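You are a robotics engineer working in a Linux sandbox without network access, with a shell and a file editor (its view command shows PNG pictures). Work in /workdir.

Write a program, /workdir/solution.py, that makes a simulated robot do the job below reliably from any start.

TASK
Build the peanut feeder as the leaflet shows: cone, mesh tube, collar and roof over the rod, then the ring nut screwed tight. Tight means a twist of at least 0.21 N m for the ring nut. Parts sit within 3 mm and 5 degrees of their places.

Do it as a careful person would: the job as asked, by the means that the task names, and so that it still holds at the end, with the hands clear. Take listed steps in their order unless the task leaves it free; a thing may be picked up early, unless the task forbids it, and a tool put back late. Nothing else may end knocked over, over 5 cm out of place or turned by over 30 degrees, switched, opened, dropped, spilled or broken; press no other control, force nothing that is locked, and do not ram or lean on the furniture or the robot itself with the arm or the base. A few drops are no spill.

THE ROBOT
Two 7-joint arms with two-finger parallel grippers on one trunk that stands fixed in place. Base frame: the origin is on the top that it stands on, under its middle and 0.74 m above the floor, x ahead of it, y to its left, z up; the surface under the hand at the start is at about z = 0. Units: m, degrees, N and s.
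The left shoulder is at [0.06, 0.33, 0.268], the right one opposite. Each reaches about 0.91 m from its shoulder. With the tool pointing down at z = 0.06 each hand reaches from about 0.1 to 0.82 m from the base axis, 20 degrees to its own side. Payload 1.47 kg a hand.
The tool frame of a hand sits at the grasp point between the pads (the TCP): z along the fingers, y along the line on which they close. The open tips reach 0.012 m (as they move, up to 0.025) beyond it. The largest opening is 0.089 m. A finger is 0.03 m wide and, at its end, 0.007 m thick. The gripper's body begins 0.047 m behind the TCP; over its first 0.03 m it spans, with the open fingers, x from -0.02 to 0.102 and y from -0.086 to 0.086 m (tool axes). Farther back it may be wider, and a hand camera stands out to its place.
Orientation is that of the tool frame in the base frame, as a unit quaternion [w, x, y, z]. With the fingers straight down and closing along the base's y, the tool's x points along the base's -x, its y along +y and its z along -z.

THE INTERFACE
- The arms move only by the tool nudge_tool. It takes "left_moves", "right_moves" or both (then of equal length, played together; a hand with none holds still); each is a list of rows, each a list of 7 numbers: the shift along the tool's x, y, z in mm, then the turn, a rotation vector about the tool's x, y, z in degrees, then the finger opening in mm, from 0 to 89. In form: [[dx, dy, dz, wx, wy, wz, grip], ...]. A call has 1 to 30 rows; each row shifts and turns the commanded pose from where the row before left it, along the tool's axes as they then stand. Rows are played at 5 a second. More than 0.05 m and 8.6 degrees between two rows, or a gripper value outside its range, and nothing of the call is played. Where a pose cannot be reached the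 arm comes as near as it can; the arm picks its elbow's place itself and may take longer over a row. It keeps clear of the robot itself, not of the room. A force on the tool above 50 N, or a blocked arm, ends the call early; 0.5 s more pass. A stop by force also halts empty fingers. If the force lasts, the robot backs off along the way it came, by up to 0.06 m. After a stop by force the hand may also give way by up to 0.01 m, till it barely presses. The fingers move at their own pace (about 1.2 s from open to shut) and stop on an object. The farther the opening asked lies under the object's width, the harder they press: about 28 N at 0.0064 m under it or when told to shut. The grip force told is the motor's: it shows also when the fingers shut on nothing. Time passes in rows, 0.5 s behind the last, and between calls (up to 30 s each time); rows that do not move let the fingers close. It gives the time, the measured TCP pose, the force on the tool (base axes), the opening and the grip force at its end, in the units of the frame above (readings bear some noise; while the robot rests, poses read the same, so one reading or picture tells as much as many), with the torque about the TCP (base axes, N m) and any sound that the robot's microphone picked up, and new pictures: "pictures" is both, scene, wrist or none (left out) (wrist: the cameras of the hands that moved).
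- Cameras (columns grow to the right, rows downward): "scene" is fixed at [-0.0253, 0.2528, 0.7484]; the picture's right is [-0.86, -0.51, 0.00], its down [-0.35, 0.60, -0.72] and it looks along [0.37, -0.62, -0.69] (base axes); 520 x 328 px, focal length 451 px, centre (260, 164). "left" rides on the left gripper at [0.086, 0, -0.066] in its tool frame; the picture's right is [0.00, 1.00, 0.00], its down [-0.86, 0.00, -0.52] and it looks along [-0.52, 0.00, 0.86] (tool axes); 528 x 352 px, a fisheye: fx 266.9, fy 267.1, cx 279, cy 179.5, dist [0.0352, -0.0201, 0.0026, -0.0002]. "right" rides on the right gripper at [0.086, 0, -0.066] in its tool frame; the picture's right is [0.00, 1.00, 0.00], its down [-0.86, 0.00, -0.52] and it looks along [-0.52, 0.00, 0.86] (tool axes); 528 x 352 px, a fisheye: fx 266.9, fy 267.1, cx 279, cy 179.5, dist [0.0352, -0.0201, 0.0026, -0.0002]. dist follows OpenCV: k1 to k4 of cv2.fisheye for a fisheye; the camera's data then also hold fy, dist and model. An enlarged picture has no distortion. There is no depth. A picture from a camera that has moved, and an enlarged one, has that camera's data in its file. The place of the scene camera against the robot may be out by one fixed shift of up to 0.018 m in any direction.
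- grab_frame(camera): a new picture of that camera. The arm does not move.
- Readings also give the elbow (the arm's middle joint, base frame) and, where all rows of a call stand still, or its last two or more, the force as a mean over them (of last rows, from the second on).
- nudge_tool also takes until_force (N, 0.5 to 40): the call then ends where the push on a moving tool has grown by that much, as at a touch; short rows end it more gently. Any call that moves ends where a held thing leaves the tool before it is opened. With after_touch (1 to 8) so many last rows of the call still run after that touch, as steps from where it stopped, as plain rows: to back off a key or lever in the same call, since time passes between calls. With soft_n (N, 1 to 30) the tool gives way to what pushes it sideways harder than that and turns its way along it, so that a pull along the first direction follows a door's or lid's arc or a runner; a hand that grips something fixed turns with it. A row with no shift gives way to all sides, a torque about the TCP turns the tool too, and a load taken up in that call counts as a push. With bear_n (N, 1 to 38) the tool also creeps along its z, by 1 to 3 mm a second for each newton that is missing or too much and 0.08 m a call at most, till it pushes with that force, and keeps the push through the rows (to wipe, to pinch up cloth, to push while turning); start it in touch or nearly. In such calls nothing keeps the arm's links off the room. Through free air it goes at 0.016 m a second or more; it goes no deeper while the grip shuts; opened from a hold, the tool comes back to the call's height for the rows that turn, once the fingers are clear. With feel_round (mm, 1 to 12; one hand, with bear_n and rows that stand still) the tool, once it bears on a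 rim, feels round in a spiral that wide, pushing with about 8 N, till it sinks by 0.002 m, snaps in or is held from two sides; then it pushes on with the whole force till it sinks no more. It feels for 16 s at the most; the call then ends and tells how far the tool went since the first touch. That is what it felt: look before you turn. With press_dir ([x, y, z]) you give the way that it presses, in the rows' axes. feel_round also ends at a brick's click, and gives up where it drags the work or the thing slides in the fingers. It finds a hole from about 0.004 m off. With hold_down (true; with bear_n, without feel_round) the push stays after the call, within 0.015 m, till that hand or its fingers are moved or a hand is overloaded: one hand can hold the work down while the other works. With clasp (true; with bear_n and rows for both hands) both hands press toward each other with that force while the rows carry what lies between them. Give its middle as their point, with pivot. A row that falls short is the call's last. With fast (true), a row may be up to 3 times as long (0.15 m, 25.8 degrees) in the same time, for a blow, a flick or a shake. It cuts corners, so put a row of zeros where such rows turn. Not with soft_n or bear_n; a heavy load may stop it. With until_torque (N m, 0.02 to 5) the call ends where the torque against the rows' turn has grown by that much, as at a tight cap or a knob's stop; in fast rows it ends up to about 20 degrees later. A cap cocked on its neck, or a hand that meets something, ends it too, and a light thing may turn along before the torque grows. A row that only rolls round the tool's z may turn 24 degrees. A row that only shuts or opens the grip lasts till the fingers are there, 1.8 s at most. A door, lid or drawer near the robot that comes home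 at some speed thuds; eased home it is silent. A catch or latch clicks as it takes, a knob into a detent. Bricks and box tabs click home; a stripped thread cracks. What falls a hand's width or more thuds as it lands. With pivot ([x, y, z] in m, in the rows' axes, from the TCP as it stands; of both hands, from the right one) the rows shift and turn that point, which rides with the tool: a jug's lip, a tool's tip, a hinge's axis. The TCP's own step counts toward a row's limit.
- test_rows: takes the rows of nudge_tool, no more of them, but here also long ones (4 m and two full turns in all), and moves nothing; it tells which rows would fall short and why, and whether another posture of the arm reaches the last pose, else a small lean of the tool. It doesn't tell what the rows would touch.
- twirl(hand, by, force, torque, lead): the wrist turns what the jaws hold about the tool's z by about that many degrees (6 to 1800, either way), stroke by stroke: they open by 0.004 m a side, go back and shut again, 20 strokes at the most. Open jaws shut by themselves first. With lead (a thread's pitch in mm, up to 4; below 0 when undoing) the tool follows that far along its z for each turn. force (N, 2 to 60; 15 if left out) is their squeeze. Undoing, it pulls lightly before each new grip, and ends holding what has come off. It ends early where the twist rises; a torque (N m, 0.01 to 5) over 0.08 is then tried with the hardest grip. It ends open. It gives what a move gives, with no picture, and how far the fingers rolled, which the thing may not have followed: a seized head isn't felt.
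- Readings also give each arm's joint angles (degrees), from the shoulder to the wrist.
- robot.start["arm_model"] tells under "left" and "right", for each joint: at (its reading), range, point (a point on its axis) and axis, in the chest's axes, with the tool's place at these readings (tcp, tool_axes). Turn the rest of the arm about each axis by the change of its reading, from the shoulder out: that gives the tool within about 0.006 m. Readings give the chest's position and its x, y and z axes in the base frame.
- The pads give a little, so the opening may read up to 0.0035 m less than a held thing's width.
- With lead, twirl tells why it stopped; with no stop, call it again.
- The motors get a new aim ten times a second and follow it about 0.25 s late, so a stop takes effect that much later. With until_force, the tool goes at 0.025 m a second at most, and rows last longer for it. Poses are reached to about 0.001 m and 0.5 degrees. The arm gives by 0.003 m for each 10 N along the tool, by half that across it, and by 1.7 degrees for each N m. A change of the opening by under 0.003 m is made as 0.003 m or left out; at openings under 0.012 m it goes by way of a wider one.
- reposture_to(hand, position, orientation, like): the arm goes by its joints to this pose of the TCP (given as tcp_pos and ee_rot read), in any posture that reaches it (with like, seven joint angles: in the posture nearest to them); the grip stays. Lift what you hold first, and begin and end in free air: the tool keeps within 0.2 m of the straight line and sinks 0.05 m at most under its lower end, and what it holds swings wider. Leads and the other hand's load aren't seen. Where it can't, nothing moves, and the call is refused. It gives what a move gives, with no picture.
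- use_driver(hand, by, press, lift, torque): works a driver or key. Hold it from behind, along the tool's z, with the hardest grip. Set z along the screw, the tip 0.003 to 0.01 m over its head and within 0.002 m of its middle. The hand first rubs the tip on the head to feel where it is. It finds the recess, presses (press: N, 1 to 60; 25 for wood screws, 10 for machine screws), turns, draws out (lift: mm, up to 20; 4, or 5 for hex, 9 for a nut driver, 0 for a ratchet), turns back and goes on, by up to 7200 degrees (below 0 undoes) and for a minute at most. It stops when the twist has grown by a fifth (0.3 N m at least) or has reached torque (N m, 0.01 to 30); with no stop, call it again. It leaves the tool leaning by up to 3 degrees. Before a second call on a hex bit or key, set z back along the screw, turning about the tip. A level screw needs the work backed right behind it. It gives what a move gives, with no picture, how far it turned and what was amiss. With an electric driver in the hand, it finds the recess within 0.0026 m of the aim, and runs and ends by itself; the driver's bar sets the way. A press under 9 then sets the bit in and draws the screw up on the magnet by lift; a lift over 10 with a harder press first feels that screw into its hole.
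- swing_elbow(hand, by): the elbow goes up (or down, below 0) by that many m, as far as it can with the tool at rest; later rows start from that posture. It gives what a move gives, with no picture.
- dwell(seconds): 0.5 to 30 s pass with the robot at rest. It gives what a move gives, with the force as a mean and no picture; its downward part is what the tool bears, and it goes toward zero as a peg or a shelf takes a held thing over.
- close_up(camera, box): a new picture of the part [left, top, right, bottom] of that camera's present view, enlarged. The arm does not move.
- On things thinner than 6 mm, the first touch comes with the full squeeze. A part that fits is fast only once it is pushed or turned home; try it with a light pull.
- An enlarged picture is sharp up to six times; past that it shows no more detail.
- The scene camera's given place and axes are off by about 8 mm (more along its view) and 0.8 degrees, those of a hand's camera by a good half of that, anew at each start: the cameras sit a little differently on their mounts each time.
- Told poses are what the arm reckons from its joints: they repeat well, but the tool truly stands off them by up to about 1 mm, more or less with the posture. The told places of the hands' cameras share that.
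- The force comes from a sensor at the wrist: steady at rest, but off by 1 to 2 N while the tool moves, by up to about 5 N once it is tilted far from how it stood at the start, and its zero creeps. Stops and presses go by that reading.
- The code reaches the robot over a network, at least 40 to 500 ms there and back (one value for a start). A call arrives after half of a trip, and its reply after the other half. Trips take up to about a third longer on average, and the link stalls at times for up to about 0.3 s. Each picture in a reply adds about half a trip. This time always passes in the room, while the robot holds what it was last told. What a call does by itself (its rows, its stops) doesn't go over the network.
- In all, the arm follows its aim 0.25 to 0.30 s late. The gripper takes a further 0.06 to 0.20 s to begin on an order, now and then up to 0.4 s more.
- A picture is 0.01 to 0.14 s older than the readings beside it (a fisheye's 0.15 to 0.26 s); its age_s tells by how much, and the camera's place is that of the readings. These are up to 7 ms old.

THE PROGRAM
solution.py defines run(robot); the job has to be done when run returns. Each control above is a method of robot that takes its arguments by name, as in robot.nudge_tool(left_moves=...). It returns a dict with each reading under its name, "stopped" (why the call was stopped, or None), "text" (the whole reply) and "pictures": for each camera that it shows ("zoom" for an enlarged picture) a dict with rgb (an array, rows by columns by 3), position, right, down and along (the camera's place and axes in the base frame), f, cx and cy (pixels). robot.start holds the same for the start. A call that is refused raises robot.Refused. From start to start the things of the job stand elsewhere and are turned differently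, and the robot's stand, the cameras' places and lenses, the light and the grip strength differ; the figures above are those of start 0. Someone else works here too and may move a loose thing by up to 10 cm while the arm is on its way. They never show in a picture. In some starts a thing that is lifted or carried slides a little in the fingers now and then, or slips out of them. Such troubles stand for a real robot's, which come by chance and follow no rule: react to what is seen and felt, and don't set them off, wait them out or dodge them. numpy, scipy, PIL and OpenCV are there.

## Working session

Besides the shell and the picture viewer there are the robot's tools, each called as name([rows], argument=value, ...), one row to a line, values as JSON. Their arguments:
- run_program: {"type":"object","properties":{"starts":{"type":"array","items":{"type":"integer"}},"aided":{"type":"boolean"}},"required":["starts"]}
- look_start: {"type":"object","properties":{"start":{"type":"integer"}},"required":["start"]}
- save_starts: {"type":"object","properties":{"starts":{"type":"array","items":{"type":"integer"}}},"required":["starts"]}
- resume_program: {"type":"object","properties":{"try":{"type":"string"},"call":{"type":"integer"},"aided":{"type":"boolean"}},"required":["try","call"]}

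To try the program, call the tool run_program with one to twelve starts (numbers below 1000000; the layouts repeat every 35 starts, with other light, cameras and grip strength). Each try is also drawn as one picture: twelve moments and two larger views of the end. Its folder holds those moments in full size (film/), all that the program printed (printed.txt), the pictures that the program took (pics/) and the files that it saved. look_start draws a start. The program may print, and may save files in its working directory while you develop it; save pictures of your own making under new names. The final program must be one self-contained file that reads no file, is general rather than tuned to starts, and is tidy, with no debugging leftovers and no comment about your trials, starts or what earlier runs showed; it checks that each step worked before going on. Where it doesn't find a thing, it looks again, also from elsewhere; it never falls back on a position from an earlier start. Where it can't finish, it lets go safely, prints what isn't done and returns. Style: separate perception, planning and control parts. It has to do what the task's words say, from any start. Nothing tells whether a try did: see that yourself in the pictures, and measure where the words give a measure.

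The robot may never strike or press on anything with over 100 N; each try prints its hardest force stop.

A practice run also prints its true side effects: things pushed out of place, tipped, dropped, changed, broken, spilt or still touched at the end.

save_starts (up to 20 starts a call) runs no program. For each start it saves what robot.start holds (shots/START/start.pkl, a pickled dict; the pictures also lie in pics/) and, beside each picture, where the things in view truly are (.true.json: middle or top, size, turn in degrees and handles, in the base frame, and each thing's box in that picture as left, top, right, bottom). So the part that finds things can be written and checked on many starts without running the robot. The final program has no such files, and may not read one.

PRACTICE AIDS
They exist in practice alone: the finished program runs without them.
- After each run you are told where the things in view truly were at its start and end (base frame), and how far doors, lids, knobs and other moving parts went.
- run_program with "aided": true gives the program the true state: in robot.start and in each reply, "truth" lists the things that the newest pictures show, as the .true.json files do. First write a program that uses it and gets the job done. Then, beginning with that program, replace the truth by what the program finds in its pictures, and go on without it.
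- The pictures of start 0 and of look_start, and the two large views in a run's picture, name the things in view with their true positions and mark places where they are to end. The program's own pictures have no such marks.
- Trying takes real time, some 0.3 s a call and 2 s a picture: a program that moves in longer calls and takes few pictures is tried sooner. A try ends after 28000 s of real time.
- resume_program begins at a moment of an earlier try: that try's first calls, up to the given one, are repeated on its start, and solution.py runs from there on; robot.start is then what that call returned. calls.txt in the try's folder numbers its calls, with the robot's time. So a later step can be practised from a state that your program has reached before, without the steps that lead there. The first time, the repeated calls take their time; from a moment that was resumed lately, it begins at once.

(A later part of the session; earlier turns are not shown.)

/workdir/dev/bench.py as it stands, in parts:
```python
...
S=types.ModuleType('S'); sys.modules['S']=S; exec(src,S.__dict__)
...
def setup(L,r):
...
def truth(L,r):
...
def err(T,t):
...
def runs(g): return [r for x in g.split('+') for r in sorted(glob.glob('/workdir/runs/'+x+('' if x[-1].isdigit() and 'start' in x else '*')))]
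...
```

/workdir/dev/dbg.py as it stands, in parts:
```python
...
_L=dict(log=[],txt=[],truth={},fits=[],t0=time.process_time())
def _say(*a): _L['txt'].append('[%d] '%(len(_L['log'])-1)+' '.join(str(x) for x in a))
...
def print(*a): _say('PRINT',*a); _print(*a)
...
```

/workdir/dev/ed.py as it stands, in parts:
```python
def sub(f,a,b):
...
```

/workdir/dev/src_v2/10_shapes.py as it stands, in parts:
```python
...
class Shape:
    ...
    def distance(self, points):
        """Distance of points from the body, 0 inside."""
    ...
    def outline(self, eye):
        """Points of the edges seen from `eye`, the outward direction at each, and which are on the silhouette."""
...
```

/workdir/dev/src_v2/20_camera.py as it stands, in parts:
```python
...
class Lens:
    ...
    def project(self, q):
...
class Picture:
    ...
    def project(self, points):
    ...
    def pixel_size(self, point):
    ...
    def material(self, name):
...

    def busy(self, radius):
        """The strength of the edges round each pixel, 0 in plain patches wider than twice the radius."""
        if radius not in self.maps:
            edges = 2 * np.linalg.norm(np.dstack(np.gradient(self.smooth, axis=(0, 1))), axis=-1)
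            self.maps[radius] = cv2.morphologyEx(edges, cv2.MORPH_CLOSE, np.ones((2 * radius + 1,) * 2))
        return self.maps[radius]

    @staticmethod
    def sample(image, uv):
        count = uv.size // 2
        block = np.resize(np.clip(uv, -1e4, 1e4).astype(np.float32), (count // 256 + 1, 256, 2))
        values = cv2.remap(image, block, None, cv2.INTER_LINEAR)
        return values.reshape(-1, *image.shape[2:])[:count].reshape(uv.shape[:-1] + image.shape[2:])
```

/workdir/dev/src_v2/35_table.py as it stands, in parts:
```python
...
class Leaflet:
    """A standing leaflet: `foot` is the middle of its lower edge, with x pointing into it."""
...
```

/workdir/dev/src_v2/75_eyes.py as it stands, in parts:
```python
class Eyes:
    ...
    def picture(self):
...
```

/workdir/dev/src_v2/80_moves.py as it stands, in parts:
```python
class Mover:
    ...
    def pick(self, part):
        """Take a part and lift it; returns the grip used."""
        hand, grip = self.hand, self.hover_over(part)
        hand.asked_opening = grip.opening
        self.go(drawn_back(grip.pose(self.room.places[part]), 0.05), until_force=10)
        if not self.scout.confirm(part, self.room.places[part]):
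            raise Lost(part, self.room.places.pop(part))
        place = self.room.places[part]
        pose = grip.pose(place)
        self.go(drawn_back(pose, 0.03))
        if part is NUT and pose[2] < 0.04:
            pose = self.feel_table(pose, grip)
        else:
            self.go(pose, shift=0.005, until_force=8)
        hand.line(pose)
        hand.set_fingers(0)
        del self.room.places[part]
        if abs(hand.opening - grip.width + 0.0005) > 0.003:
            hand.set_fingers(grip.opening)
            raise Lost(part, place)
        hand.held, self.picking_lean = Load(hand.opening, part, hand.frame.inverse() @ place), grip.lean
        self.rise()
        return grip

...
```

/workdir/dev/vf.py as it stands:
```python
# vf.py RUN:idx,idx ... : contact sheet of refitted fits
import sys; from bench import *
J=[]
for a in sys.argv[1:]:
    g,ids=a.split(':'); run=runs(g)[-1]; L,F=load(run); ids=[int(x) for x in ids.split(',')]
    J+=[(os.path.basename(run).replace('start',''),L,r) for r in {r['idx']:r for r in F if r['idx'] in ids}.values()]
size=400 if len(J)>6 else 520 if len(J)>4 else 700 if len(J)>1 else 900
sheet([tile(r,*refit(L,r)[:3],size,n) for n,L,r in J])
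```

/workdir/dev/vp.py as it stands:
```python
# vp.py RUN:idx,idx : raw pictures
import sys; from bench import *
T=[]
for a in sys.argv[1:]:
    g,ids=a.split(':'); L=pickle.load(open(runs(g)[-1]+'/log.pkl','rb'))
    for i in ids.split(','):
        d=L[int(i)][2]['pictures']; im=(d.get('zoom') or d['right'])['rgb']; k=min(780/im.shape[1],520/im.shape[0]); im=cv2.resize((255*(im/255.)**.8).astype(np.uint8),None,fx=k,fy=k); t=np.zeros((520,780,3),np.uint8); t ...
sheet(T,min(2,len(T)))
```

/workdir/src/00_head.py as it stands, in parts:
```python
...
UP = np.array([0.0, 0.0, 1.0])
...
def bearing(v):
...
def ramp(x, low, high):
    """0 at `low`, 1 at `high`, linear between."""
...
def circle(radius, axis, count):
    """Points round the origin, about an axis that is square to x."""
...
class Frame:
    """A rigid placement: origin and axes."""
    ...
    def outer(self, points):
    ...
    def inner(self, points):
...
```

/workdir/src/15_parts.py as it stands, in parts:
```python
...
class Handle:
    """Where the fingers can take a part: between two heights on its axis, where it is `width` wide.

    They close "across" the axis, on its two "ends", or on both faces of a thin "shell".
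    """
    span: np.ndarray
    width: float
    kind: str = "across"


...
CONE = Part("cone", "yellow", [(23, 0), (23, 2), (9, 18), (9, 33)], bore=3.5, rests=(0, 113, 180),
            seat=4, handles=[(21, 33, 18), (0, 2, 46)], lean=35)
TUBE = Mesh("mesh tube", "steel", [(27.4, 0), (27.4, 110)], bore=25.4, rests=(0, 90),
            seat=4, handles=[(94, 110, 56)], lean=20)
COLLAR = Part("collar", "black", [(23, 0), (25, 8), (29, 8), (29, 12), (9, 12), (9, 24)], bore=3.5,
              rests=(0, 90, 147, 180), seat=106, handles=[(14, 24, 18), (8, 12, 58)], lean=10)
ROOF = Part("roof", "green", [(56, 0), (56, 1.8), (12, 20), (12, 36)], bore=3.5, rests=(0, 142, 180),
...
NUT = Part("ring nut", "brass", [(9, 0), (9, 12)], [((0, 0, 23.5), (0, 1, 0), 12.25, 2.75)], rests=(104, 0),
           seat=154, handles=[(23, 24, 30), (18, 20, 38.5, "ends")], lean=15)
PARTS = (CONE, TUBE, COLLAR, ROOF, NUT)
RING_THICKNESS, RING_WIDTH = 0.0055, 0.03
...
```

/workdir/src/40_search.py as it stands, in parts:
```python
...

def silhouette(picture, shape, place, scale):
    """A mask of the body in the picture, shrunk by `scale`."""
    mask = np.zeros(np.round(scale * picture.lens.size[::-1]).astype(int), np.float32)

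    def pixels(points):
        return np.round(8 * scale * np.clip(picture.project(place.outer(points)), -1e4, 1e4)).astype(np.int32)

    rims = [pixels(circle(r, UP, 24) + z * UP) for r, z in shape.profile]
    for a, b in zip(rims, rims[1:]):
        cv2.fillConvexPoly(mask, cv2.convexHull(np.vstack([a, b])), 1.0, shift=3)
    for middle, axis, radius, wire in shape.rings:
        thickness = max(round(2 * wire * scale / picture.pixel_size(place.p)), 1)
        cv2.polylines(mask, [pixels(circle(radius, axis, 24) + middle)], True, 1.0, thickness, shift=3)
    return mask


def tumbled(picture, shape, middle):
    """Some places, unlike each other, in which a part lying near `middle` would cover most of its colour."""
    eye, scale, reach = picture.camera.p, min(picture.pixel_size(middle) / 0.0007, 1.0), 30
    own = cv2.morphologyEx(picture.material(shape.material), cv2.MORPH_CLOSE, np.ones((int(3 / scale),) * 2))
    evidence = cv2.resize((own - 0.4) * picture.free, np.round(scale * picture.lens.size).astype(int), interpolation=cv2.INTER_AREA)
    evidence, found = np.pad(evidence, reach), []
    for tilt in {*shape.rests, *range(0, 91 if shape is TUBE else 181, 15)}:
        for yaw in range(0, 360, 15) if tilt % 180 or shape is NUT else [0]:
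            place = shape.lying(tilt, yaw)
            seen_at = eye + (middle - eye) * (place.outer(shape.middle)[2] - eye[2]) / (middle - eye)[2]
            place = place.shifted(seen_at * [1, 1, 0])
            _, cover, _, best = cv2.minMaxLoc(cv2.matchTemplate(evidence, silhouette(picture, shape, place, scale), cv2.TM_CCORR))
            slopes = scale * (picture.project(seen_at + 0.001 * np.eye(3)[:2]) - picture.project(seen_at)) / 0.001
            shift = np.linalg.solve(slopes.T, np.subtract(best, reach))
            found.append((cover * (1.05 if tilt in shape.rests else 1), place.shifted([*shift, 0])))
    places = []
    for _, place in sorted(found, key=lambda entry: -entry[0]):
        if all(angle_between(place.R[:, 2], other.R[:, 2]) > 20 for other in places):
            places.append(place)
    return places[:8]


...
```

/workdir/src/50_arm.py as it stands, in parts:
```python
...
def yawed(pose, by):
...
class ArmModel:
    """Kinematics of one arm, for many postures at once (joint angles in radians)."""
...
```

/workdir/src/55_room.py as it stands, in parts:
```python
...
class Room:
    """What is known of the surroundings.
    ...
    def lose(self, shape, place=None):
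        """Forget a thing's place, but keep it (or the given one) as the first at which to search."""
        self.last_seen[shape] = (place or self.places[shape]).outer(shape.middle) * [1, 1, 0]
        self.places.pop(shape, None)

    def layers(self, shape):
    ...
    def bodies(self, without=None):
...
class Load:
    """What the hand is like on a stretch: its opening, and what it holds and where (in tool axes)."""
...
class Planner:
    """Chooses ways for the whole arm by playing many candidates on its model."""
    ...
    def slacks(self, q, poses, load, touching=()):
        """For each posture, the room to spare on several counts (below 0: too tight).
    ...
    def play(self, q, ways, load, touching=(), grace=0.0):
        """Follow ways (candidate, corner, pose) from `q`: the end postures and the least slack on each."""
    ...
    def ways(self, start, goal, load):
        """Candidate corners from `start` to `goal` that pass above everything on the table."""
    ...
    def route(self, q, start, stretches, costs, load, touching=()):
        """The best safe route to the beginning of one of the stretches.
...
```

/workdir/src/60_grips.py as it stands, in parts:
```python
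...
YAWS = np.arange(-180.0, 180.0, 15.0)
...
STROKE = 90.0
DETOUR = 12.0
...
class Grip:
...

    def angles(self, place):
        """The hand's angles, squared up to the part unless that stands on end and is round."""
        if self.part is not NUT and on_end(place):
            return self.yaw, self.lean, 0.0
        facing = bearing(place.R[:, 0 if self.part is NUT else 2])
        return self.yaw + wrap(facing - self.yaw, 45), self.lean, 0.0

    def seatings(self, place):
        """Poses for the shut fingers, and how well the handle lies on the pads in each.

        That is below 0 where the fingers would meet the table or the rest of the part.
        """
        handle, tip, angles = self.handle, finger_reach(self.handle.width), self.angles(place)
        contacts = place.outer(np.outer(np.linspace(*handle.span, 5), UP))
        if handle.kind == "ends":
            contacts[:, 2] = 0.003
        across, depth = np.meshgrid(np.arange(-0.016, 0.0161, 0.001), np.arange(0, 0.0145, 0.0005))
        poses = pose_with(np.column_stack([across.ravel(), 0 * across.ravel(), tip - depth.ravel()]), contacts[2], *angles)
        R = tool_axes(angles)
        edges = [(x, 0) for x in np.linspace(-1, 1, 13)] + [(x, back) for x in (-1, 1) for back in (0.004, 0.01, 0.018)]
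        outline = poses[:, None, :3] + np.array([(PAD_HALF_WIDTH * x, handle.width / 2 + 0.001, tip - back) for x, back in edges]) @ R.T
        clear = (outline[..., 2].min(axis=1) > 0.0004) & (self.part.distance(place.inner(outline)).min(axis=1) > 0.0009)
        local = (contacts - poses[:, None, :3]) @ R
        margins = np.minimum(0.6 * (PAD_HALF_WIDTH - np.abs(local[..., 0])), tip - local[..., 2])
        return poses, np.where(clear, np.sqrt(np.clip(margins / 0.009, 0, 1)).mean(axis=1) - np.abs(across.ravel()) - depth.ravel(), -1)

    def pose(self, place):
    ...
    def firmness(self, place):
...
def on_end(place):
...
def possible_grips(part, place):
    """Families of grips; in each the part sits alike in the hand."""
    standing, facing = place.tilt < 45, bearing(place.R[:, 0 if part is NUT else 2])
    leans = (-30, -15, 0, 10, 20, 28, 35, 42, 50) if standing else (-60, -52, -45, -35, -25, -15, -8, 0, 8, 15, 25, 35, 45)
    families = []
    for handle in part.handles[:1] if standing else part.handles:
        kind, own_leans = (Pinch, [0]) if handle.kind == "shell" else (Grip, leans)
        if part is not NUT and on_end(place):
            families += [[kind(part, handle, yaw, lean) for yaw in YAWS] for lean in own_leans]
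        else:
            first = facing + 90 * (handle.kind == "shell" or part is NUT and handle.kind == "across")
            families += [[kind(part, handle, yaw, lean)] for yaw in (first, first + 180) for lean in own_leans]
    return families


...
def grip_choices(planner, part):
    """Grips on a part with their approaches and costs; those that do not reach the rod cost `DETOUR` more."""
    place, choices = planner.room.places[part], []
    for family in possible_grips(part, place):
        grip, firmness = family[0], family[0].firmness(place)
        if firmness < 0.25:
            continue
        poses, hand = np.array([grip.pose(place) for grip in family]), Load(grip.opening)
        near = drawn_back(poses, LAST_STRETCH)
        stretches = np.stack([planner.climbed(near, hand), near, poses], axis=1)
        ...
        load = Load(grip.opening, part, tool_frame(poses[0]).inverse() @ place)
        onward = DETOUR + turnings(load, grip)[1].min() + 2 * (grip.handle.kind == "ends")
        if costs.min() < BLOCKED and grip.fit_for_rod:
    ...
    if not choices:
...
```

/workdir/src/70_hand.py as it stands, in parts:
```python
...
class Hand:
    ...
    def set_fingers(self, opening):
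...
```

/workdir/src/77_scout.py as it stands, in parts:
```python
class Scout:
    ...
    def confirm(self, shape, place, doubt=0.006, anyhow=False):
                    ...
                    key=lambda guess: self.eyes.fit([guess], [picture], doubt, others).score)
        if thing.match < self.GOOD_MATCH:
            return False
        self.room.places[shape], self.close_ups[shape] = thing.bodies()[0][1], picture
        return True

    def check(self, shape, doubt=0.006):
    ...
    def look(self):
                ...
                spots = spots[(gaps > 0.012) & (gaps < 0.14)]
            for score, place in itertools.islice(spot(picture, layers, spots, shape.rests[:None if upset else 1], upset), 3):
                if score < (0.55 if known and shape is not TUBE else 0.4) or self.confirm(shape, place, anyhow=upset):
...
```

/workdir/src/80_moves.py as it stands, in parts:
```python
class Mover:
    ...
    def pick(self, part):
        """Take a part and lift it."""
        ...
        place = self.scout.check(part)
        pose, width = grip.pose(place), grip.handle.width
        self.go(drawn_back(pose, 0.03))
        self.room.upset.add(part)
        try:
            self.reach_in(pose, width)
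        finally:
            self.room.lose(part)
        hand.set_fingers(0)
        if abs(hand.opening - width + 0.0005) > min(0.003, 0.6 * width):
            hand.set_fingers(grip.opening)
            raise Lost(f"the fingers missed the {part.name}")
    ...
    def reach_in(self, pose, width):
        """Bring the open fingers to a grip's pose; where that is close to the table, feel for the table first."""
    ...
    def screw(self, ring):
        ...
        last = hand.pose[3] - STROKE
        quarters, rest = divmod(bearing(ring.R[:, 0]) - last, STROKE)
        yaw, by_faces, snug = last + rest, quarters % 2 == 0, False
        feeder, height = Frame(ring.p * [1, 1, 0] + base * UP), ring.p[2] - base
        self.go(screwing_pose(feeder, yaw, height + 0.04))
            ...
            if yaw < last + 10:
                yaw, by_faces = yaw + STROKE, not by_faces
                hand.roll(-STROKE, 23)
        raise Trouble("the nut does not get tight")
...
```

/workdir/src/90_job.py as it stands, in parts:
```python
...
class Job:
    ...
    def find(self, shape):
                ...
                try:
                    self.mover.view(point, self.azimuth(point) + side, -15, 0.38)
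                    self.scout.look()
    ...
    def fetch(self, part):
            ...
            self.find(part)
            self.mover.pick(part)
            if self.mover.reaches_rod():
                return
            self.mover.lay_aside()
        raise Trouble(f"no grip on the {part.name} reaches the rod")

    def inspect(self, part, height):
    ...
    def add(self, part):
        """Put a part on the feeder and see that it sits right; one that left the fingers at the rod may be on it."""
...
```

```bash
cd /workdir; cp -r src dev/src_024; cat >> dev/dbg.py <<'EOF'
_r1=Planner.route
def _r2(s,q,start,stretches,costs,load,touching=()):
    try: return _r1(s,q,start,stretches,costs,load,touching)
    except NoWay:
        _say('NOWAY from',start.round(3),np.degrees(q).round(),'min cost %.1f'%costs.min(),stretches[costs.argmin(),0].round(3))
        r=s.room; F=lambda f:(f.p,f.R)
        _L.setdefault('noway',[]).append(dict(q=q,start=start,stretches=stretches,costs=costs,load=(load.opening,load.shape and load.shape.name,load.seat and F(load.seat)),touching=[t.name for t in touching],
          walls=(r.right_wall,r.front_wall),leaflets=[(F(l.foot),l.half_width) for l in r.leaflets],bare=r.bare,places={k.name:F(v) for k,v in r.places.items()},stack=[(a.name,h) for a,h in r.stack]))
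        pickle.dump(_L['noway'][:6],open('noway.pkl','wb')); raise
Planner.route=_r2
EOF
sed -i "s#^os.system.*#os.system('cp fits.pkl noway.pkl %s/'%run)#" dev/replay.py
export OMP_NUM_THREADS=1 OPENBLAS_NUM_THREADS=1; python3 dev/replay.py 024_start8 /workdir/dev/src_024 | tail -1; grep NOWAY /tmp/rp/dbg.txt | head -1;  python3 dev/replay.py 024_start3 /workdir/dev/src_024 | tail -1; grep NOWAY /tmp/rp/dbg.txt | head -1
cat > dev/nw.py <<'EOF'
import sys; from bench import *
np.set_printoptions(precision=3,suppress=True,linewidth=170)
def state(g,k=0):
    run=runs(g)[-1]; d=pickle.load(open(run+'/noway.pkl','rb'))[k]; st=pickle.load(open(run+'/log.pkl','rb'))[0][2]; F=lambda f:S.Frame(*f)
    room=S.Room(*d['walls'],[S.Leaflet(F(f),w) for f,w in d['leaflets']],d['bare'],{SH[n]:F(f) for n,f in d['places'].items()},[(SH[n],h) for n,h in d['stack']])
    o,n,f=d['load']; return S.Planner(S.ArmModel(st,'right'),room),d,S.Load(o,n and SH[n],f and F(f)),[SH[n] for n in d['touching']]
def why(pl,q,way,load,touch=()):
    rec={}; f=pl.slacks
    def g(q,poses,load,touching=()):
        r=f(q,poses,load,touching)
        for k,v in r.items(): rec[k]=min(rec.get(k,1),v.min())
        return r
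    pl.slacks=g; q2,l=pl.play(q,way[None],load,touch); del pl.slacks
    return q2[0],{'least':round(1000*l[0]),**{k:round(1000*v) for k,v in rec.items() if v<.005}}
if __name__=='__main__':
    pl,d,load,touch=state(sys.argv[1]); q,start=d['q'],d['start']
    print({k:round(1000*v[0]) for k,v in pl.slacks(q[None],start[None],load).items()})
    for i in np.argsort(d['costs'])[:3]:
        st=d['stretches'][i]; print('cost %.1f'%d['costs'][i],st[0],st[-1])
        for w in list(pl.ways(start,st[0],load))[::7]:
            q2,r=why(pl,q,w,load); print('   ',r,np.degrees(q2).round(),why(pl,q2,S.yawed(st,w[-1,3]-st[0,3]),load,touch)[1])
EOF
cd dev; python3 nw.py 024_start8; python3 nw.py 024_start3
```

```text
Stopped: could not put on the ring nut. Not done: put on the ring nut, tighten the nut.
[138] NOWAY from [   0.422   -0.339    0.31  -150.168   -5.259    0.142] [-19. -20.  16. 122.   2.  82. 146.] min cost 320.5 [  0.424  -0.682   0.196 320.078 -15.      0.   ]
Stopped: could not put on the mesh tube. Not done: put on the mesh tube, put on the collar, put on the roof, put on the ring nut, tighten the nut.
[165] NOWAY from [  0.152  -0.01    0.291  73.723 -15.145  -0.298] [ 59. -43.  12. 146.  10.  61.  -8.] min cost 323.2 [ -0.186  -0.007   0.196 178.504  45.      0.   ]
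{'arm and furniture': 174, 'hand and furniture': 171, 'hand and parts': 66, 'hand and its work': 288, 'hand and table': 938, 'hand and column': 255, 'hand and upper arm': 174, 'joints': 79}
cost 320.5 [  0.424  -0.682   0.196 320.078 -15.      0.   ] [  0.459  -0.711   0.028 320.078 -15.      0.   ]
    {'least': -9, 'hand and furniture': -9} [-28.  -0. -17. 128.   2.  38.  -6.] {'least': -38, 'hand and furniture': -38}
    {'least': -9, 'hand and furniture': -9} [ 37.  -3. -80. 128.  -3.  38.  -3.] {'least': -1000, 'hand and furniture': -16}
    {'least': -9, 'hand and furniture': -9} [-26.  -0. -18. 128.   2.  38.  -6.] {'least': -38, 'hand and furniture': -38}
    {'least': -9, 'hand and furniture': -9} [-13.  -0. -31. 128.   1.  38.  -5.] {'least': -38, 'hand and furniture': -38}
cost 320.6 [  0.44   -0.695   0.195 320.078  -8.      0.   ] [  0.458  -0.71    0.027 320.078  -8.      0.   ]
    {'least': -30, 'hand and furniture': -30} [-32.   7. -12. 116.   3.  49.  -6.] {'least': -33, 'hand and furniture': -33}
    {'least': -30, 'hand and furniture': -30} [ 20.  18. -69. 115.  23.  52. -20.] {'least': -33, 'hand and furniture': -33}
    {'least': -30, 'hand and furniture': -30} [-30.   7. -14. 116.   3.  49.  -6.] {'least': -33, 'hand and furniture': -33}
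    {'least': -30, 'hand and furniture': -30} [-18.   8. -27. 116.   6.  49.  -8.] {'least': -33, 'hand and furniture': -33}
cost 320.6 [  0.396  -0.658   0.196 320.078 -25.      0.   ] [  0.455  -0.708   0.029 320.078 -25.      0.   ]
    {'least': 28} [-17. -13. -29. 144.  -9.  22.   2.] {'least': -22, 'hand and furniture': -22}
    {'least': 1, 'joints': 1} [ 21. -26. -66. 142. -43.  30.  26.] {'least': -1000, 'hand and furniture': 3}
    {'least': 26} [-16. -13. -30. 144. -10.  22.   2.] {'least': -22, 'hand and furniture': -22}
    {'least': 28} [-10. -14. -36. 144. -14.  23.   5.] {'least': -22, 'hand and furniture': -22}
{'arm and furniture': 103, 'hand and furniture': 97, 'hand and parts': 66, 'hand and its work': 288, 'hand and table': 897, 'hand and column': 216, 'hand and upper arm': 138, 'joints': 95}
cost 323.2 [ -0.186  -0.007   0.196 178.504  45.      0.   ] [ -0.058  -0.011   0.061 178.504  45.      0.   ]
    {'least': -63, 'arm and furniture': -6, 'hand and furniture': -63} [ 74. -10.  28. 122.  -2.  80. -24.] {'least': -1000, 'arm and furniture': -64}
    {'least': -43, 'arm and furniture': -43, 'hand and furniture': -31} [ 77. -18.  30. 131. -16. 102. -34.] {'least': -1000, 'arm and furniture': -62}
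    {'least': -38, 'hand and furniture': -38} [ 77. -47.  20. 155.  20.  56. -16.] {'least': -1000, 'arm and furniture': -69}
    {'least': -41, 'hand and furniture': -41} [ 73.  -4.  30. 110.  -4.  87. -23.] {'least': -1000, 'arm and furniture': -64}
cost 323.8 [  0.009  -0.013   0.19  178.504 -25.      0.   ] [ -0.048  -0.011   0.067 178.504 -25.      0.   ]
    {'least': -31, 'hand and furniture': -31} [ 102.  -27.  -17.  151.   21.   58. -104.] {'least': -58, 'hand and furniture': -58}
    {'least': -31, 'hand and furniture': -31} [ 109.  -29.  -24.  151.   17.   57. -100.] {'least': -58, 'hand and furniture': -58}
    {'least': -44, 'hand and furniture': -44} [ 78. -43.  22. 162.  21.  45. -16.] {'least': -1000, 'hand and furniture': -58}
    {'least': -31, 'hand and furniture': -31} [  89.  -26.   -5.  150.   26.   60. -108.] {'least': -58, 'hand and furniture': -58}
cost 324.3 [ -0.115  -0.009   0.19  178.504  25.      0.   ] [ -0.057  -0.011   0.065 178.504  25.      0.   ]
    {'least': -56, 'arm and furniture': -43, 'hand and furniture': -56} [ 80. -16.  26. 131.  -1.  72. -39.] {'least': -96, 'arm and furniture': -96, 'hand and furniture': -66}
    {'least': -43, 'arm and furniture': -43, 'hand and furniture': -29} [ 89. -36.  27. 147.  -5.  81. -53.] {'least': -1000, 'arm and furniture': -96, 'hand and furniture': -66}
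    {'least': -52, 'hand and furniture': -52} [ 80. -46.  22. 157.  21.  53. -17.] {'least': -1000, 'arm and furniture': -95, 'hand and furniture': -66}
    {'least': -64, 'arm and furniture': -17, 'hand and furniture': -64} [ 77.  -8.  29. 116.  -3.  81. -38.] {'least': -96, 'arm and furniture': -96, 'hand and furniture': -66}
```

```bash
cd /workdir; grep "room" runs/024_start8/dbg.txt runs/023_start8/dbg.txt; OMP_NUM_THREADS=1 python3 dev/t_why.py 8 | head -1; cd dev; grep -n grab ../runs/024_start8/calls.txt | head -4; python3 vp.py 024_start8:3,9
```

```text
runs/024_start8/dbg.txt:[15] room -0.748 0.755 [([0.51, -0.32], 3), ([0.535, 0.275], 0)]
runs/024_start8/dbg.txt:[22] room -0.743 0.74 [([0.505, -0.325], 0), ([0.535, 0.26], 2)]
runs/023_start8/dbg.txt:[15] room -0.748 0.755 [([0.51, -0.32], 3), ([0.535, 0.275], 0)]
runs/023_start8/dbg.txt:[22] room -0.743 0.74 [([0.505, -0.32], 3), ([0.535, 0.26], 2)]
8 [ 0.439 -0.695  0.012] -40 wall -0.7525000000000075 dish [ 0.382 -0.354  0.   ]
3:3 10.4 s grab_frame
8:8 16.7 s grab_frame
12:12 22.7 s grab_frame
24:24 49.2 s grab_frame
```

```bash
cd /workdir/dev; python3 vp.py 024_start8:3,8
```

```text
(no output)
```

View /workdir/dev/a.png

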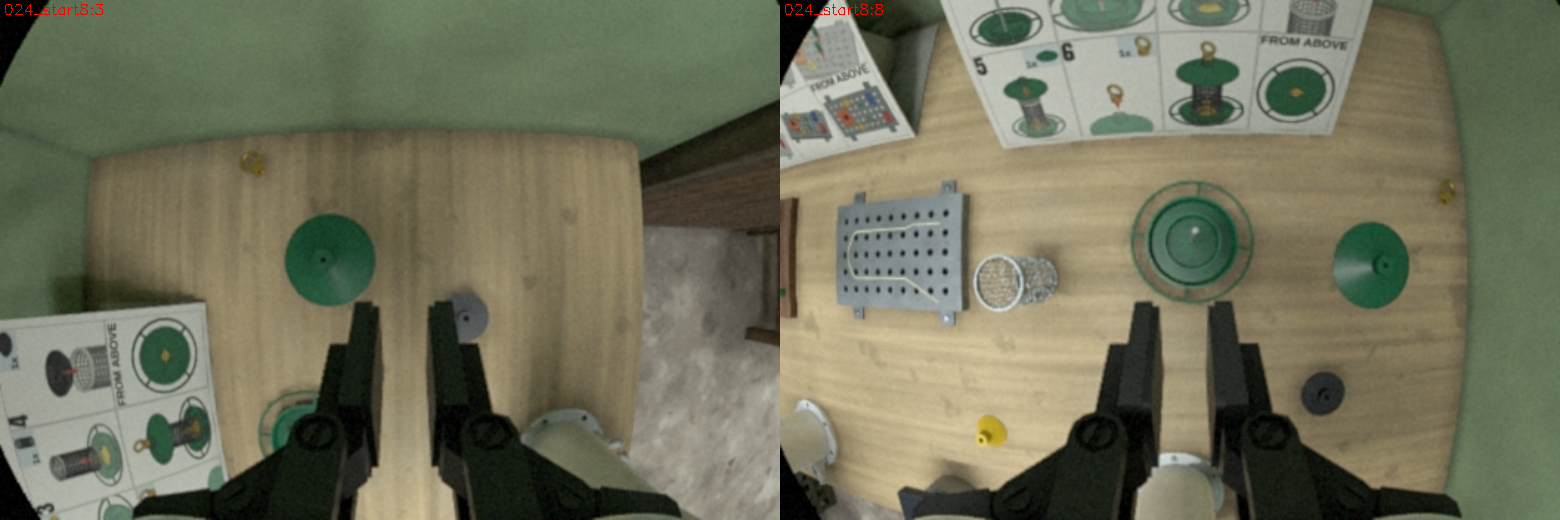

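```bash
cd /workdir/dev; cat > t_mesh.py <<'EOF'
from bench import *
R=[]
for run in runs('022+023+024'):
    try: L,F=load(run)
    except Exception: continue
    seen=set()
    for r in F:
        if r['things'][0][0][0][0]!='mesh tube' or r['who'] not in('confirm','<lambda>'): continue
        (p,Rm),m=r['out'][0]
        if m<.25: continue
        things,pics,mount,obs=setup(L,r); th=things[0]; th.place=S.Frame(p,Rm); e=np.linalg.norm(err(truth(L,r),th)[0]); pl=th.bodies()[0][1]; pic=pics[0]
        if (r['idx'],e<12) in seen: continue
        seen.add((r['idx'],e<12))
        wall=pl.outer(S.circle(.0274,S.UP,24)[:,None]+np.linspace(.015,.095,9)[:,None]*S.UP); uv=pic.project(wall); free=pic.sample(pic.free,uv)>.9
        b=pic.sample(pic.busy(int(.002/pic.pixel_size(pl.p))),uv)/(np.linalg.norm(pic.sample(pic.smooth,uv),axis=-1)+40)
        b3=pic.sample(pic.busy(int(.003/pic.pixel_size(pl.p))),uv)/(np.linalg.norm(pic.sample(pic.smooth,uv),axis=-1)+40)
        R.append((e<12,np.median(b[free]),np.percentile(b[free],30),np.percentile(b3[free],30),m,os.path.basename(run),r['idx']))
for t in (True,False):
    X=sorted([r for r in R if r[0]==t],key=lambda r:r[2]*(1 if t else -1)); print(t,len(X))
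    for r in X[:7]: print('  %.3f %.3f %.3f m%.2f %s %d'%r[1:])
EOF
OMP_NUM_THREADS=1 python3 t_mesh.py
```

```text
True 58
  0.137 0.098 0.124 m0.33 022_start5 36
  0.147 0.120 0.152 m0.44 022_start5 39
  0.211 0.130 0.137 m0.39 023_start4 37
  0.176 0.130 0.155 m0.38 022_start5 33
  0.189 0.139 0.162 m0.46 023_start7 64
  0.189 0.141 0.162 m0.36 022_start5 27
  0.199 0.151 0.168 m0.49 024_start7 62
False 52
  0.304 0.269 0.315 m0.34 023_start1 78
  0.329 0.248 0.301 m0.30 022_start2 78
  0.289 0.248 0.276 m0.36 023_start9 68
  0.274 0.232 0.254 m0.39 023_start6 75
  0.296 0.228 0.292 m0.47 024_start8 64
  0.287 0.219 0.234 m0.26 022_start5 80
  0.259 0.214 0.239 m0.28 022_start0 78
```

```bash
cd /workdir/dev; sed -i 's/R.append((e<12,/if 12<e<90: continue\n        R.append((e<12,/; s/X\[:7\]/X[:(3 if t else 30)]/' t_mesh.py; OMP_NUM_THREADS=1 python3 t_mesh.py; python3 vf.py 023_start1:78 022_start2:78 023_start9:68 024_start8:64 022_start5:36 023_start4:37
```

```text
True 58
  0.137 0.098 0.124 m0.33 022_start5 36
  0.147 0.120 0.152 m0.44 022_start5 39
  0.211 0.130 0.137 m0.39 023_start4 37
False 41
  0.054 0.047 0.055 m0.49 024_start3 165
  0.052 0.044 0.052 m0.39 024_start3 91
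  0.034 0.029 0.032 m0.27 024_start3 109
  0.033 0.029 0.033 m0.28 024_start3 77
  0.027 0.026 0.029 m0.48 023_start10 145
  0.030 0.025 0.028 m0.27 023_start10 60
  0.027 0.025 0.028 m0.45 023_start10 117
  0.028 0.024 0.028 m0.48 023_start10 201
  0.026 0.024 0.027 m0.34 023_start8 163
  0.026 0.024 0.028 m0.47 023_start10 131
  0.027 0.024 0.028 m0.46 023_start10 173
  0.027 0.024 0.027 m0.47 023_start10 159
  0.026 0.023 0.027 m0.47 023_start10 187
  0.026 0.023 0.026 m0.48 023_start10 79
  0.024 0.022 0.025 m0.26 023_start10 75
  0.021 0.019 0.021 m0.34 024_start3 119
  0.020 0.017 0.021 m0.39 024_start3 123
  0.018 0.017 0.019 m0.27 023_start8 144
  0.018 0.017 0.019 m0.30 024_start3 83
  0.033 0.016 0.018 m0.26 023_start10 43
  0.017 0.016 0.018 m0.35 024_start3 113
  0.017 0.015 0.019 m0.36 024_start3 105
  0.016 0.015 0.017 m0.34 024_start3 157
  0.038 0.015 0.020 m0.28 023_start1 34
  0.017 0.015 0.017 m0.37 024_start3 147
  0.017 0.014 0.017 m0.33 024_start3 125
  0.025 0.014 0.017 m0.27 023_start10 27
  0.017 0.014 0.016 m0.30 024_start3 73
  0.016 0.014 0.017 m0.30 024_start3 115
  0.016 0.014 0.017 m0.29 024_start3 87
```

View /workdir/dev/a.png

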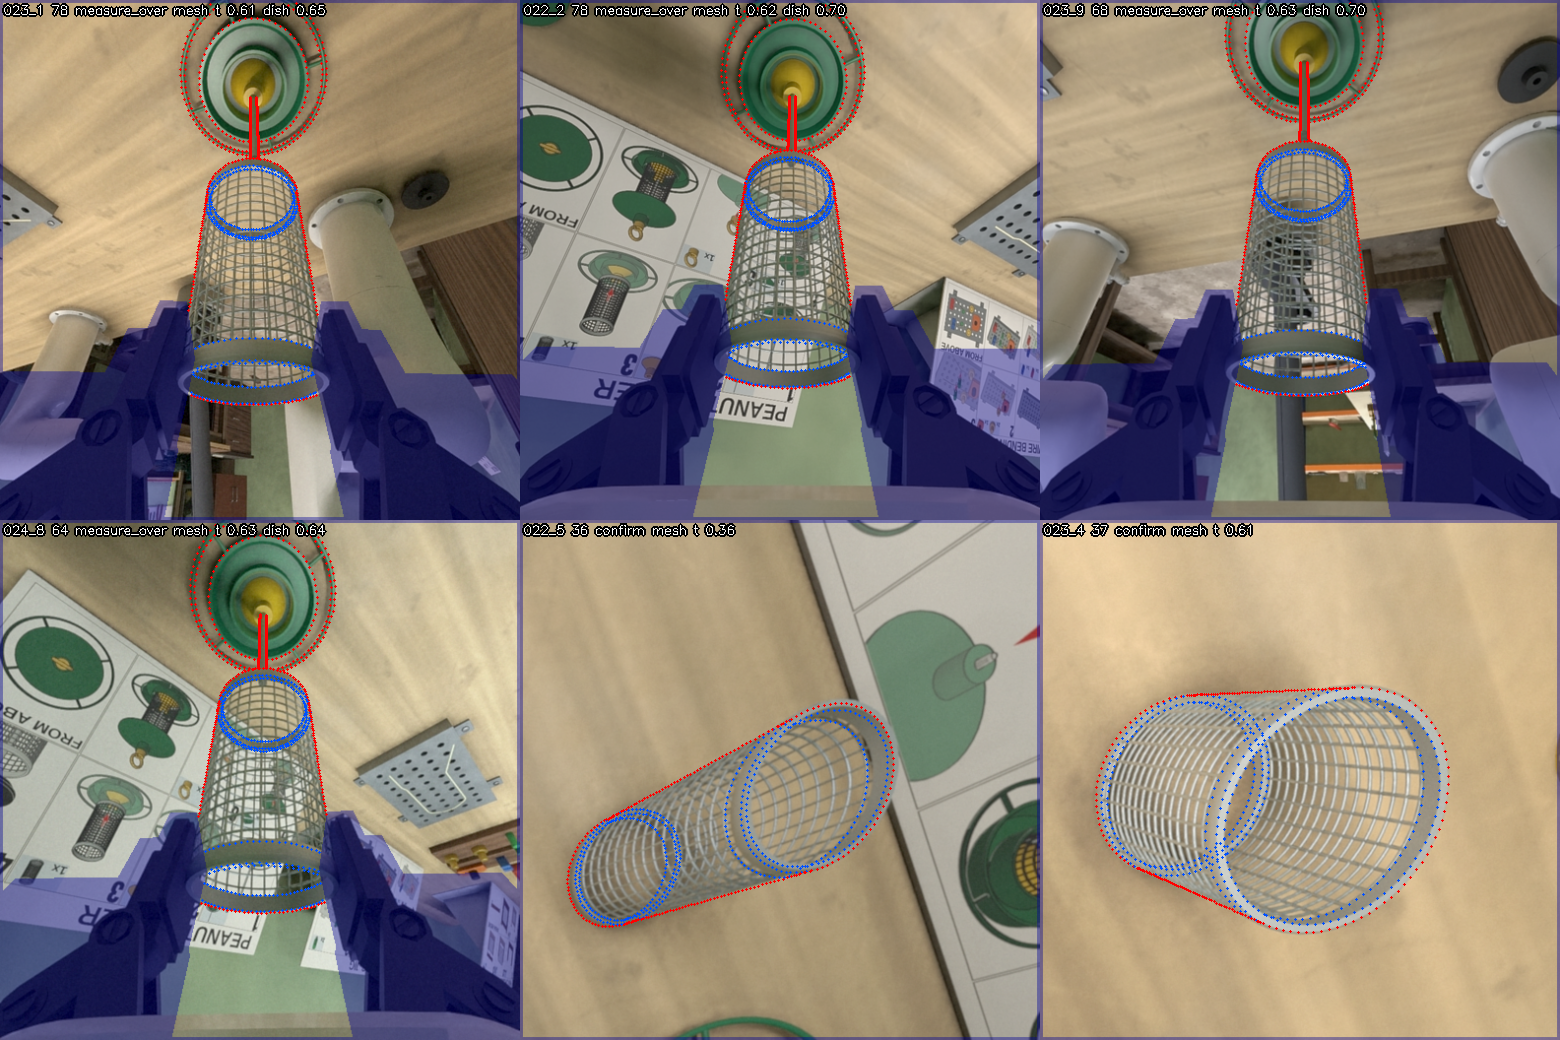

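```bash
cd /workdir; bash dev/sh.sh 024_start4 100 116 150 | grep -v "tilt [0-9][0-9]"; cd dev; cat > /tmp/e.py <<'EOF'
from ed import sub
sub('15_parts.py','''    They close "across" the axis, on its two "ends", or on both faces of a thin "shell".''','''    They close "across" the axis, on both faces of a thin "shell", or from "anywhere" on the whole part.''')
sub('15_parts.py','(18, 20, 38.5, "ends")','(19, 20, 39, "anywhere")')
sub('15_parts.py','(0, 2, 46)]','(0, 2, 46), (12, 13, 46, "anywhere")]')
sub('15_parts.py','(8, 12, 58)], lean=10)','(8, 12, 58), (10, 11, 58, "anywhere")],\n              lean=10)')
sub('15_parts.py','[(27.4, 0), (27.4, 110)]','[(27.4, 0), (27.4, 55), (27.4, 110)]')
sub('60_grips.py','''        if self.part is not NUT and on_end(place):
            return self.yaw, self.lean, 0.0
''','''        if self.handle.kind == "anywhere" or self.part is not NUT and on_end(place):
            return self.yaw, self.lean, 0.0
''')
sub('60_grips.py','''    def angles(self, place):
        """The hand's angles, squared up to the part unless that stands on end and is round."""''','''    def caught(self, opening):
        """Whether fingers that have shut to this opening hold the handle."""
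        width = self.handle.width
        return abs(opening - width + 0.0005) < (0.7 * width if self.handle.kind == "anywhere" else min(0.003, 0.6 * width))

    def angles(self, place):
        """The hand's angles, squared up to the part where that matters."""''')
sub('60_grips.py','''        if handle.kind == "ends":
            contacts[:, 2] = 0.003
''','''        if handle.kind == "anywhere":
            contacts[:, 2] = 0.006
''')
sub('60_grips.py','''        clear = (outline[..., 2].min(axis=1) > 0.0004) & (self.part.distance(place.inner(outline)).min(axis=1) > 0.0009)
''','''        clear = outline[..., 2].min(axis=1) > 0.0004
        if handle.kind == "across":
            clear &= self.part.distance(place.inner(outline)).min(axis=1) > 0.0009
''')
sub('60_grips.py','''        if part is not NUT and on_end(place):
            families += [[kind(part, handle, yaw, lean) for yaw in YAWS] for lean in own_leans]
        else:
            first = facing + 90 * (handle.kind == "shell" or part is NUT and handle.kind == "across")
''','''        if handle.kind == "anywhere" or part is not NUT and on_end(place):
            families += [[kind(part, handle, yaw, lean) for yaw in YAWS] for lean in own_leans]
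        else:
            first = facing + 90 * (handle.kind == "shell" or part is NUT)
''')
sub('60_grips.py','''        grip, firmness = family[0], family[0].firmness(place)
''','''        grip, firmness = family[0], family[0].firmness(place)
        if min((cost for *_, cost in choices), default=np.inf) < DETOUR * (not grip.fit_for_rod) + 6 * (grip.handle.kind == "anywhere"):
            break
''')
sub('60_grips.py','2 * (grip.handle.kind == "ends")','4 * (grip.handle.kind == "anywhere")')
sub('80_moves.py','''        pose, width = grip.pose(place), grip.handle.width
''','''        pose = grip.pose(place)
''')
sub('80_moves.py','self.reach_in(pose, width)','self.reach_in(pose, grip.handle.width)')
sub('80_moves.py','if abs(hand.opening - width + 0.0005) > min(0.003, 0.6 * width):','if not grip.caught(hand.opening):')
sub('80_moves.py','''        quarters, rest = divmod(bearing(ring.R[:, 0]) - last, STROKE)
        yaw, by_faces, snug = last + rest, quarters % 2 == 0, False
''','''        yaw, snug = last + (bearing(ring.R[:, 0]) - last) % STROKE, False
''')
sub('80_moves.py','''            hand.set_fingers(0)
            if abs(hand.opening - (RING''','''            hand.set_fingers(0)
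            by_faces = hand.opening < RING_WIDTH / 2
            if abs(hand.opening - (RING''')
sub('80_moves.py','''                yaw, by_faces = yaw + STROKE, not by_faces
''','''                yaw += STROKE
''')
sub('90_job.py','''            self.mover.pick(part)
''','''            try:
                self.mover.pick(part)
            except NoWay:
                self.room.lose(part)
                raise
''')
sub('90_job.py','+ side, -15, 0.38)','+ side, 0, 0.38)')
sub('55_room.py','''        self.last_seen[shape] = (place or self.places[shape]).outer(shape.middle) * [1, 1, 0]
        self.places.pop(shape, None)
''','''        place = self.places.pop(shape, place)
        if place:
            self.last_seen[shape] = place.outer(shape.middle) * [1, 1, 0]
''')
sub('55_room.py','''"""Forget a thing's place, but keep it (or the given one) as the first at which to search."""''','''"""Forget a thing's place, but keep it, or else the given one, as the first at which to search."""''')
sub('20_camera.py','''    @staticmethod
    def sample''','''    def mesh(self, point):
        """How much (0 to 1) each pixel looks like wire mesh that is as far away as the point."""
        return ramp(self.busy(int(0.003 / self.pixel_size(point))) / (np.linalg.norm(self.smooth, axis=-1) + 40), 0.06, 0.11)

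    @staticmethod
    def sample''')
sub('40_search.py','''    own = cv2.morphologyEx(picture.material(shape.material), cv2.MORPH_CLOSE, np.ones((int(3 / scale),) * 2))
''','''    own = picture.mesh(middle) if shape is TUBE else picture.material(shape.material)
    own = cv2.morphologyEx(own, cv2.MORPH_CLOSE, np.ones((int(3 / scale),) * 2))
''')
sub('40_search.py','''def silhouette(''','''def shows_mesh(picture, place):
    """Whether most of the tube's wall, at this place, looks like mesh."""
    uv = picture.project(place.outer(circle(TUBE.radius, UP, 24)[:, None] + np.outer(np.linspace(0.015, 0.095, 9), UP)))
    seen = picture.sample(picture.free, uv)
    return np.sum(seen * picture.sample(picture.mesh(place.p), uv)) > 0.65 * seen.sum()


def silhouette(''')
sub('77_scout.py','''        if thing.match < self.GOOD_MATCH:
            return False
        self.room.places[shape], self.close_ups[shape] = thing.bodies()[0][1], picture
        return True
''','''        place = thing.bodies()[0][1]
        found = thing.match > 0.3 and shows_mesh(picture, place) if shape is TUBE else thing.match > self.GOOD_MATCH
        if found:
            self.room.places[shape], self.close_ups[shape] = place, picture
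        return found
''')
sub('77_scout.py',"else 1], upset), 3):","else 1], upset), 4):")
EOF
PYTHONPATH=. python3 /tmp/e.py; cd ..; bash dev/build.sh; cd dev; cat > /tmp/t.py <<'EOF'
import sys; sys.path.insert(0,'/workdir/dev')
from nw import *
pl,d,load,touch=state('024_start8'); t=time.time()
g,St,c=S.grip_choices(pl,S.NUT); print(time.time()-t)
for i in np.argsort(c)[:4]: print(g[i].handle.kind,g[i].yaw,g[i].lean,c[i],St[i,-1])
print(pl.route(d['q'],d['start'],St,c,S.Load(.052),[S.NUT])[2])
EOF
OMP_NUM_THREADS=1 python3 /tmp/t.py
```

```text
[100] set_fingers<release<thread 1 t 213.8 p [327.8,-457.5,148.1] F [0.1,0.0,-0.2] Tz 0.01 w 33.6 
[101] rise<travel<view 3 t 215.1 p [327.0,-457.6,196.8] F [0.3,0.0,-0.3] Tz 0.01 w 33.6 
[101] route to [362.0,-428.0,314.0,-135.0,-5.0,0.0] cost 0.0 min 0.0 slack 36 cpu 39
[103] fit measure_on_feeder dish [328.3,-457.2,-0.3] match 0.79 err [0.0,-0.2,-0.3] tilt 0.2/0
[103] fit measure_on_feeder collar [328.0,-457.7,105.8] match 0.96 err [-0.0,-0.8,-0.2] tilt 0.3/0
[103] route to [229.0,-605.0,193.0,-135.0,0.0,0.0] cost 0.4 min 0.4 slack 50 cpu 43
[106] go<pick<fetch 4 {uf10} t 229.4 p [229.0,-604.4,96.2] F [0.2,0.0,0.0] Tz 0.01 w 43.5 
[107] fit <lambda> roof [227.7,-605.6,0.1] match 0.90 err [0.6,-1.6,0.1] tilt 0.2/0
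[108] go<pick<fetch 1 t 230.6 p [227.2,-606.3,75.4] F [0.2,0.1,-0.4] Tz 0.01 w 43.5 
[109] go<reach_in<pick 6 {uf8} t 232.4 p [226.8,-606.7,45.1] F [0.2,-0.1,-0.2] Tz 0.02 w 43.5 
[110] reach_in<pick<fetch 1 t 233.3 p [226.9,-606.8,45.3] F [0.2,-0.1,-0.2] Tz 0.02 w 43.5 
[111] set_fingers<pick<fetch 1 t 234.9 p [226.9,-606.8,45.3] F [0.2,0.0,-0.3] Tz 0.01 w 0.0 
[112] set_fingers<pick<fetch 1 t 236.6 p [226.9,-606.8,45.3] F [0.0,-0.1,-0.1] Tz 0.02 w 43.5 
[112] PRINT Trying again to put on the roof: the fingers missed the roof.
[113] rise<travel<view 8 t 239.0 p [226.5,-606.5,193.4] F [0.4,0.2,-0.1] Tz 0.01 w 43.5 
[113] route to [245.0,-514.0,300.0,-99.0,-15.0,0.0] cost 0.8 min 0.8 slack 49 cpu 44
[116] fit <lambda> roof [174.3,-532.8,0.1] match 0.87 err [1.3,-0.8,0.1] tilt 0.1/0
[116] route to [188.0,-557.0,195.0,-60.0,10.0,0.0] cost 0.6 min 0.6 slack 66 cpu 50
3.8842947483062744
anywhere 90.0 25 19.5083670697577 [ 0.453 -0.705  0.029 90.    25.     0.   ]
anywhere 90.0 35 19.653030749950922 [ 0.453 -0.702  0.029 90.    35.     0.   ]
anywhere -90.0 -52 19.944027308439082 [  0.453  -0.695   0.027 -90.    -52.      0.   ]
anywhere -90.0 -45 19.998037762805836 [  0.453  -0.698   0.028 -90.    -45.      0.   ]
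56
```

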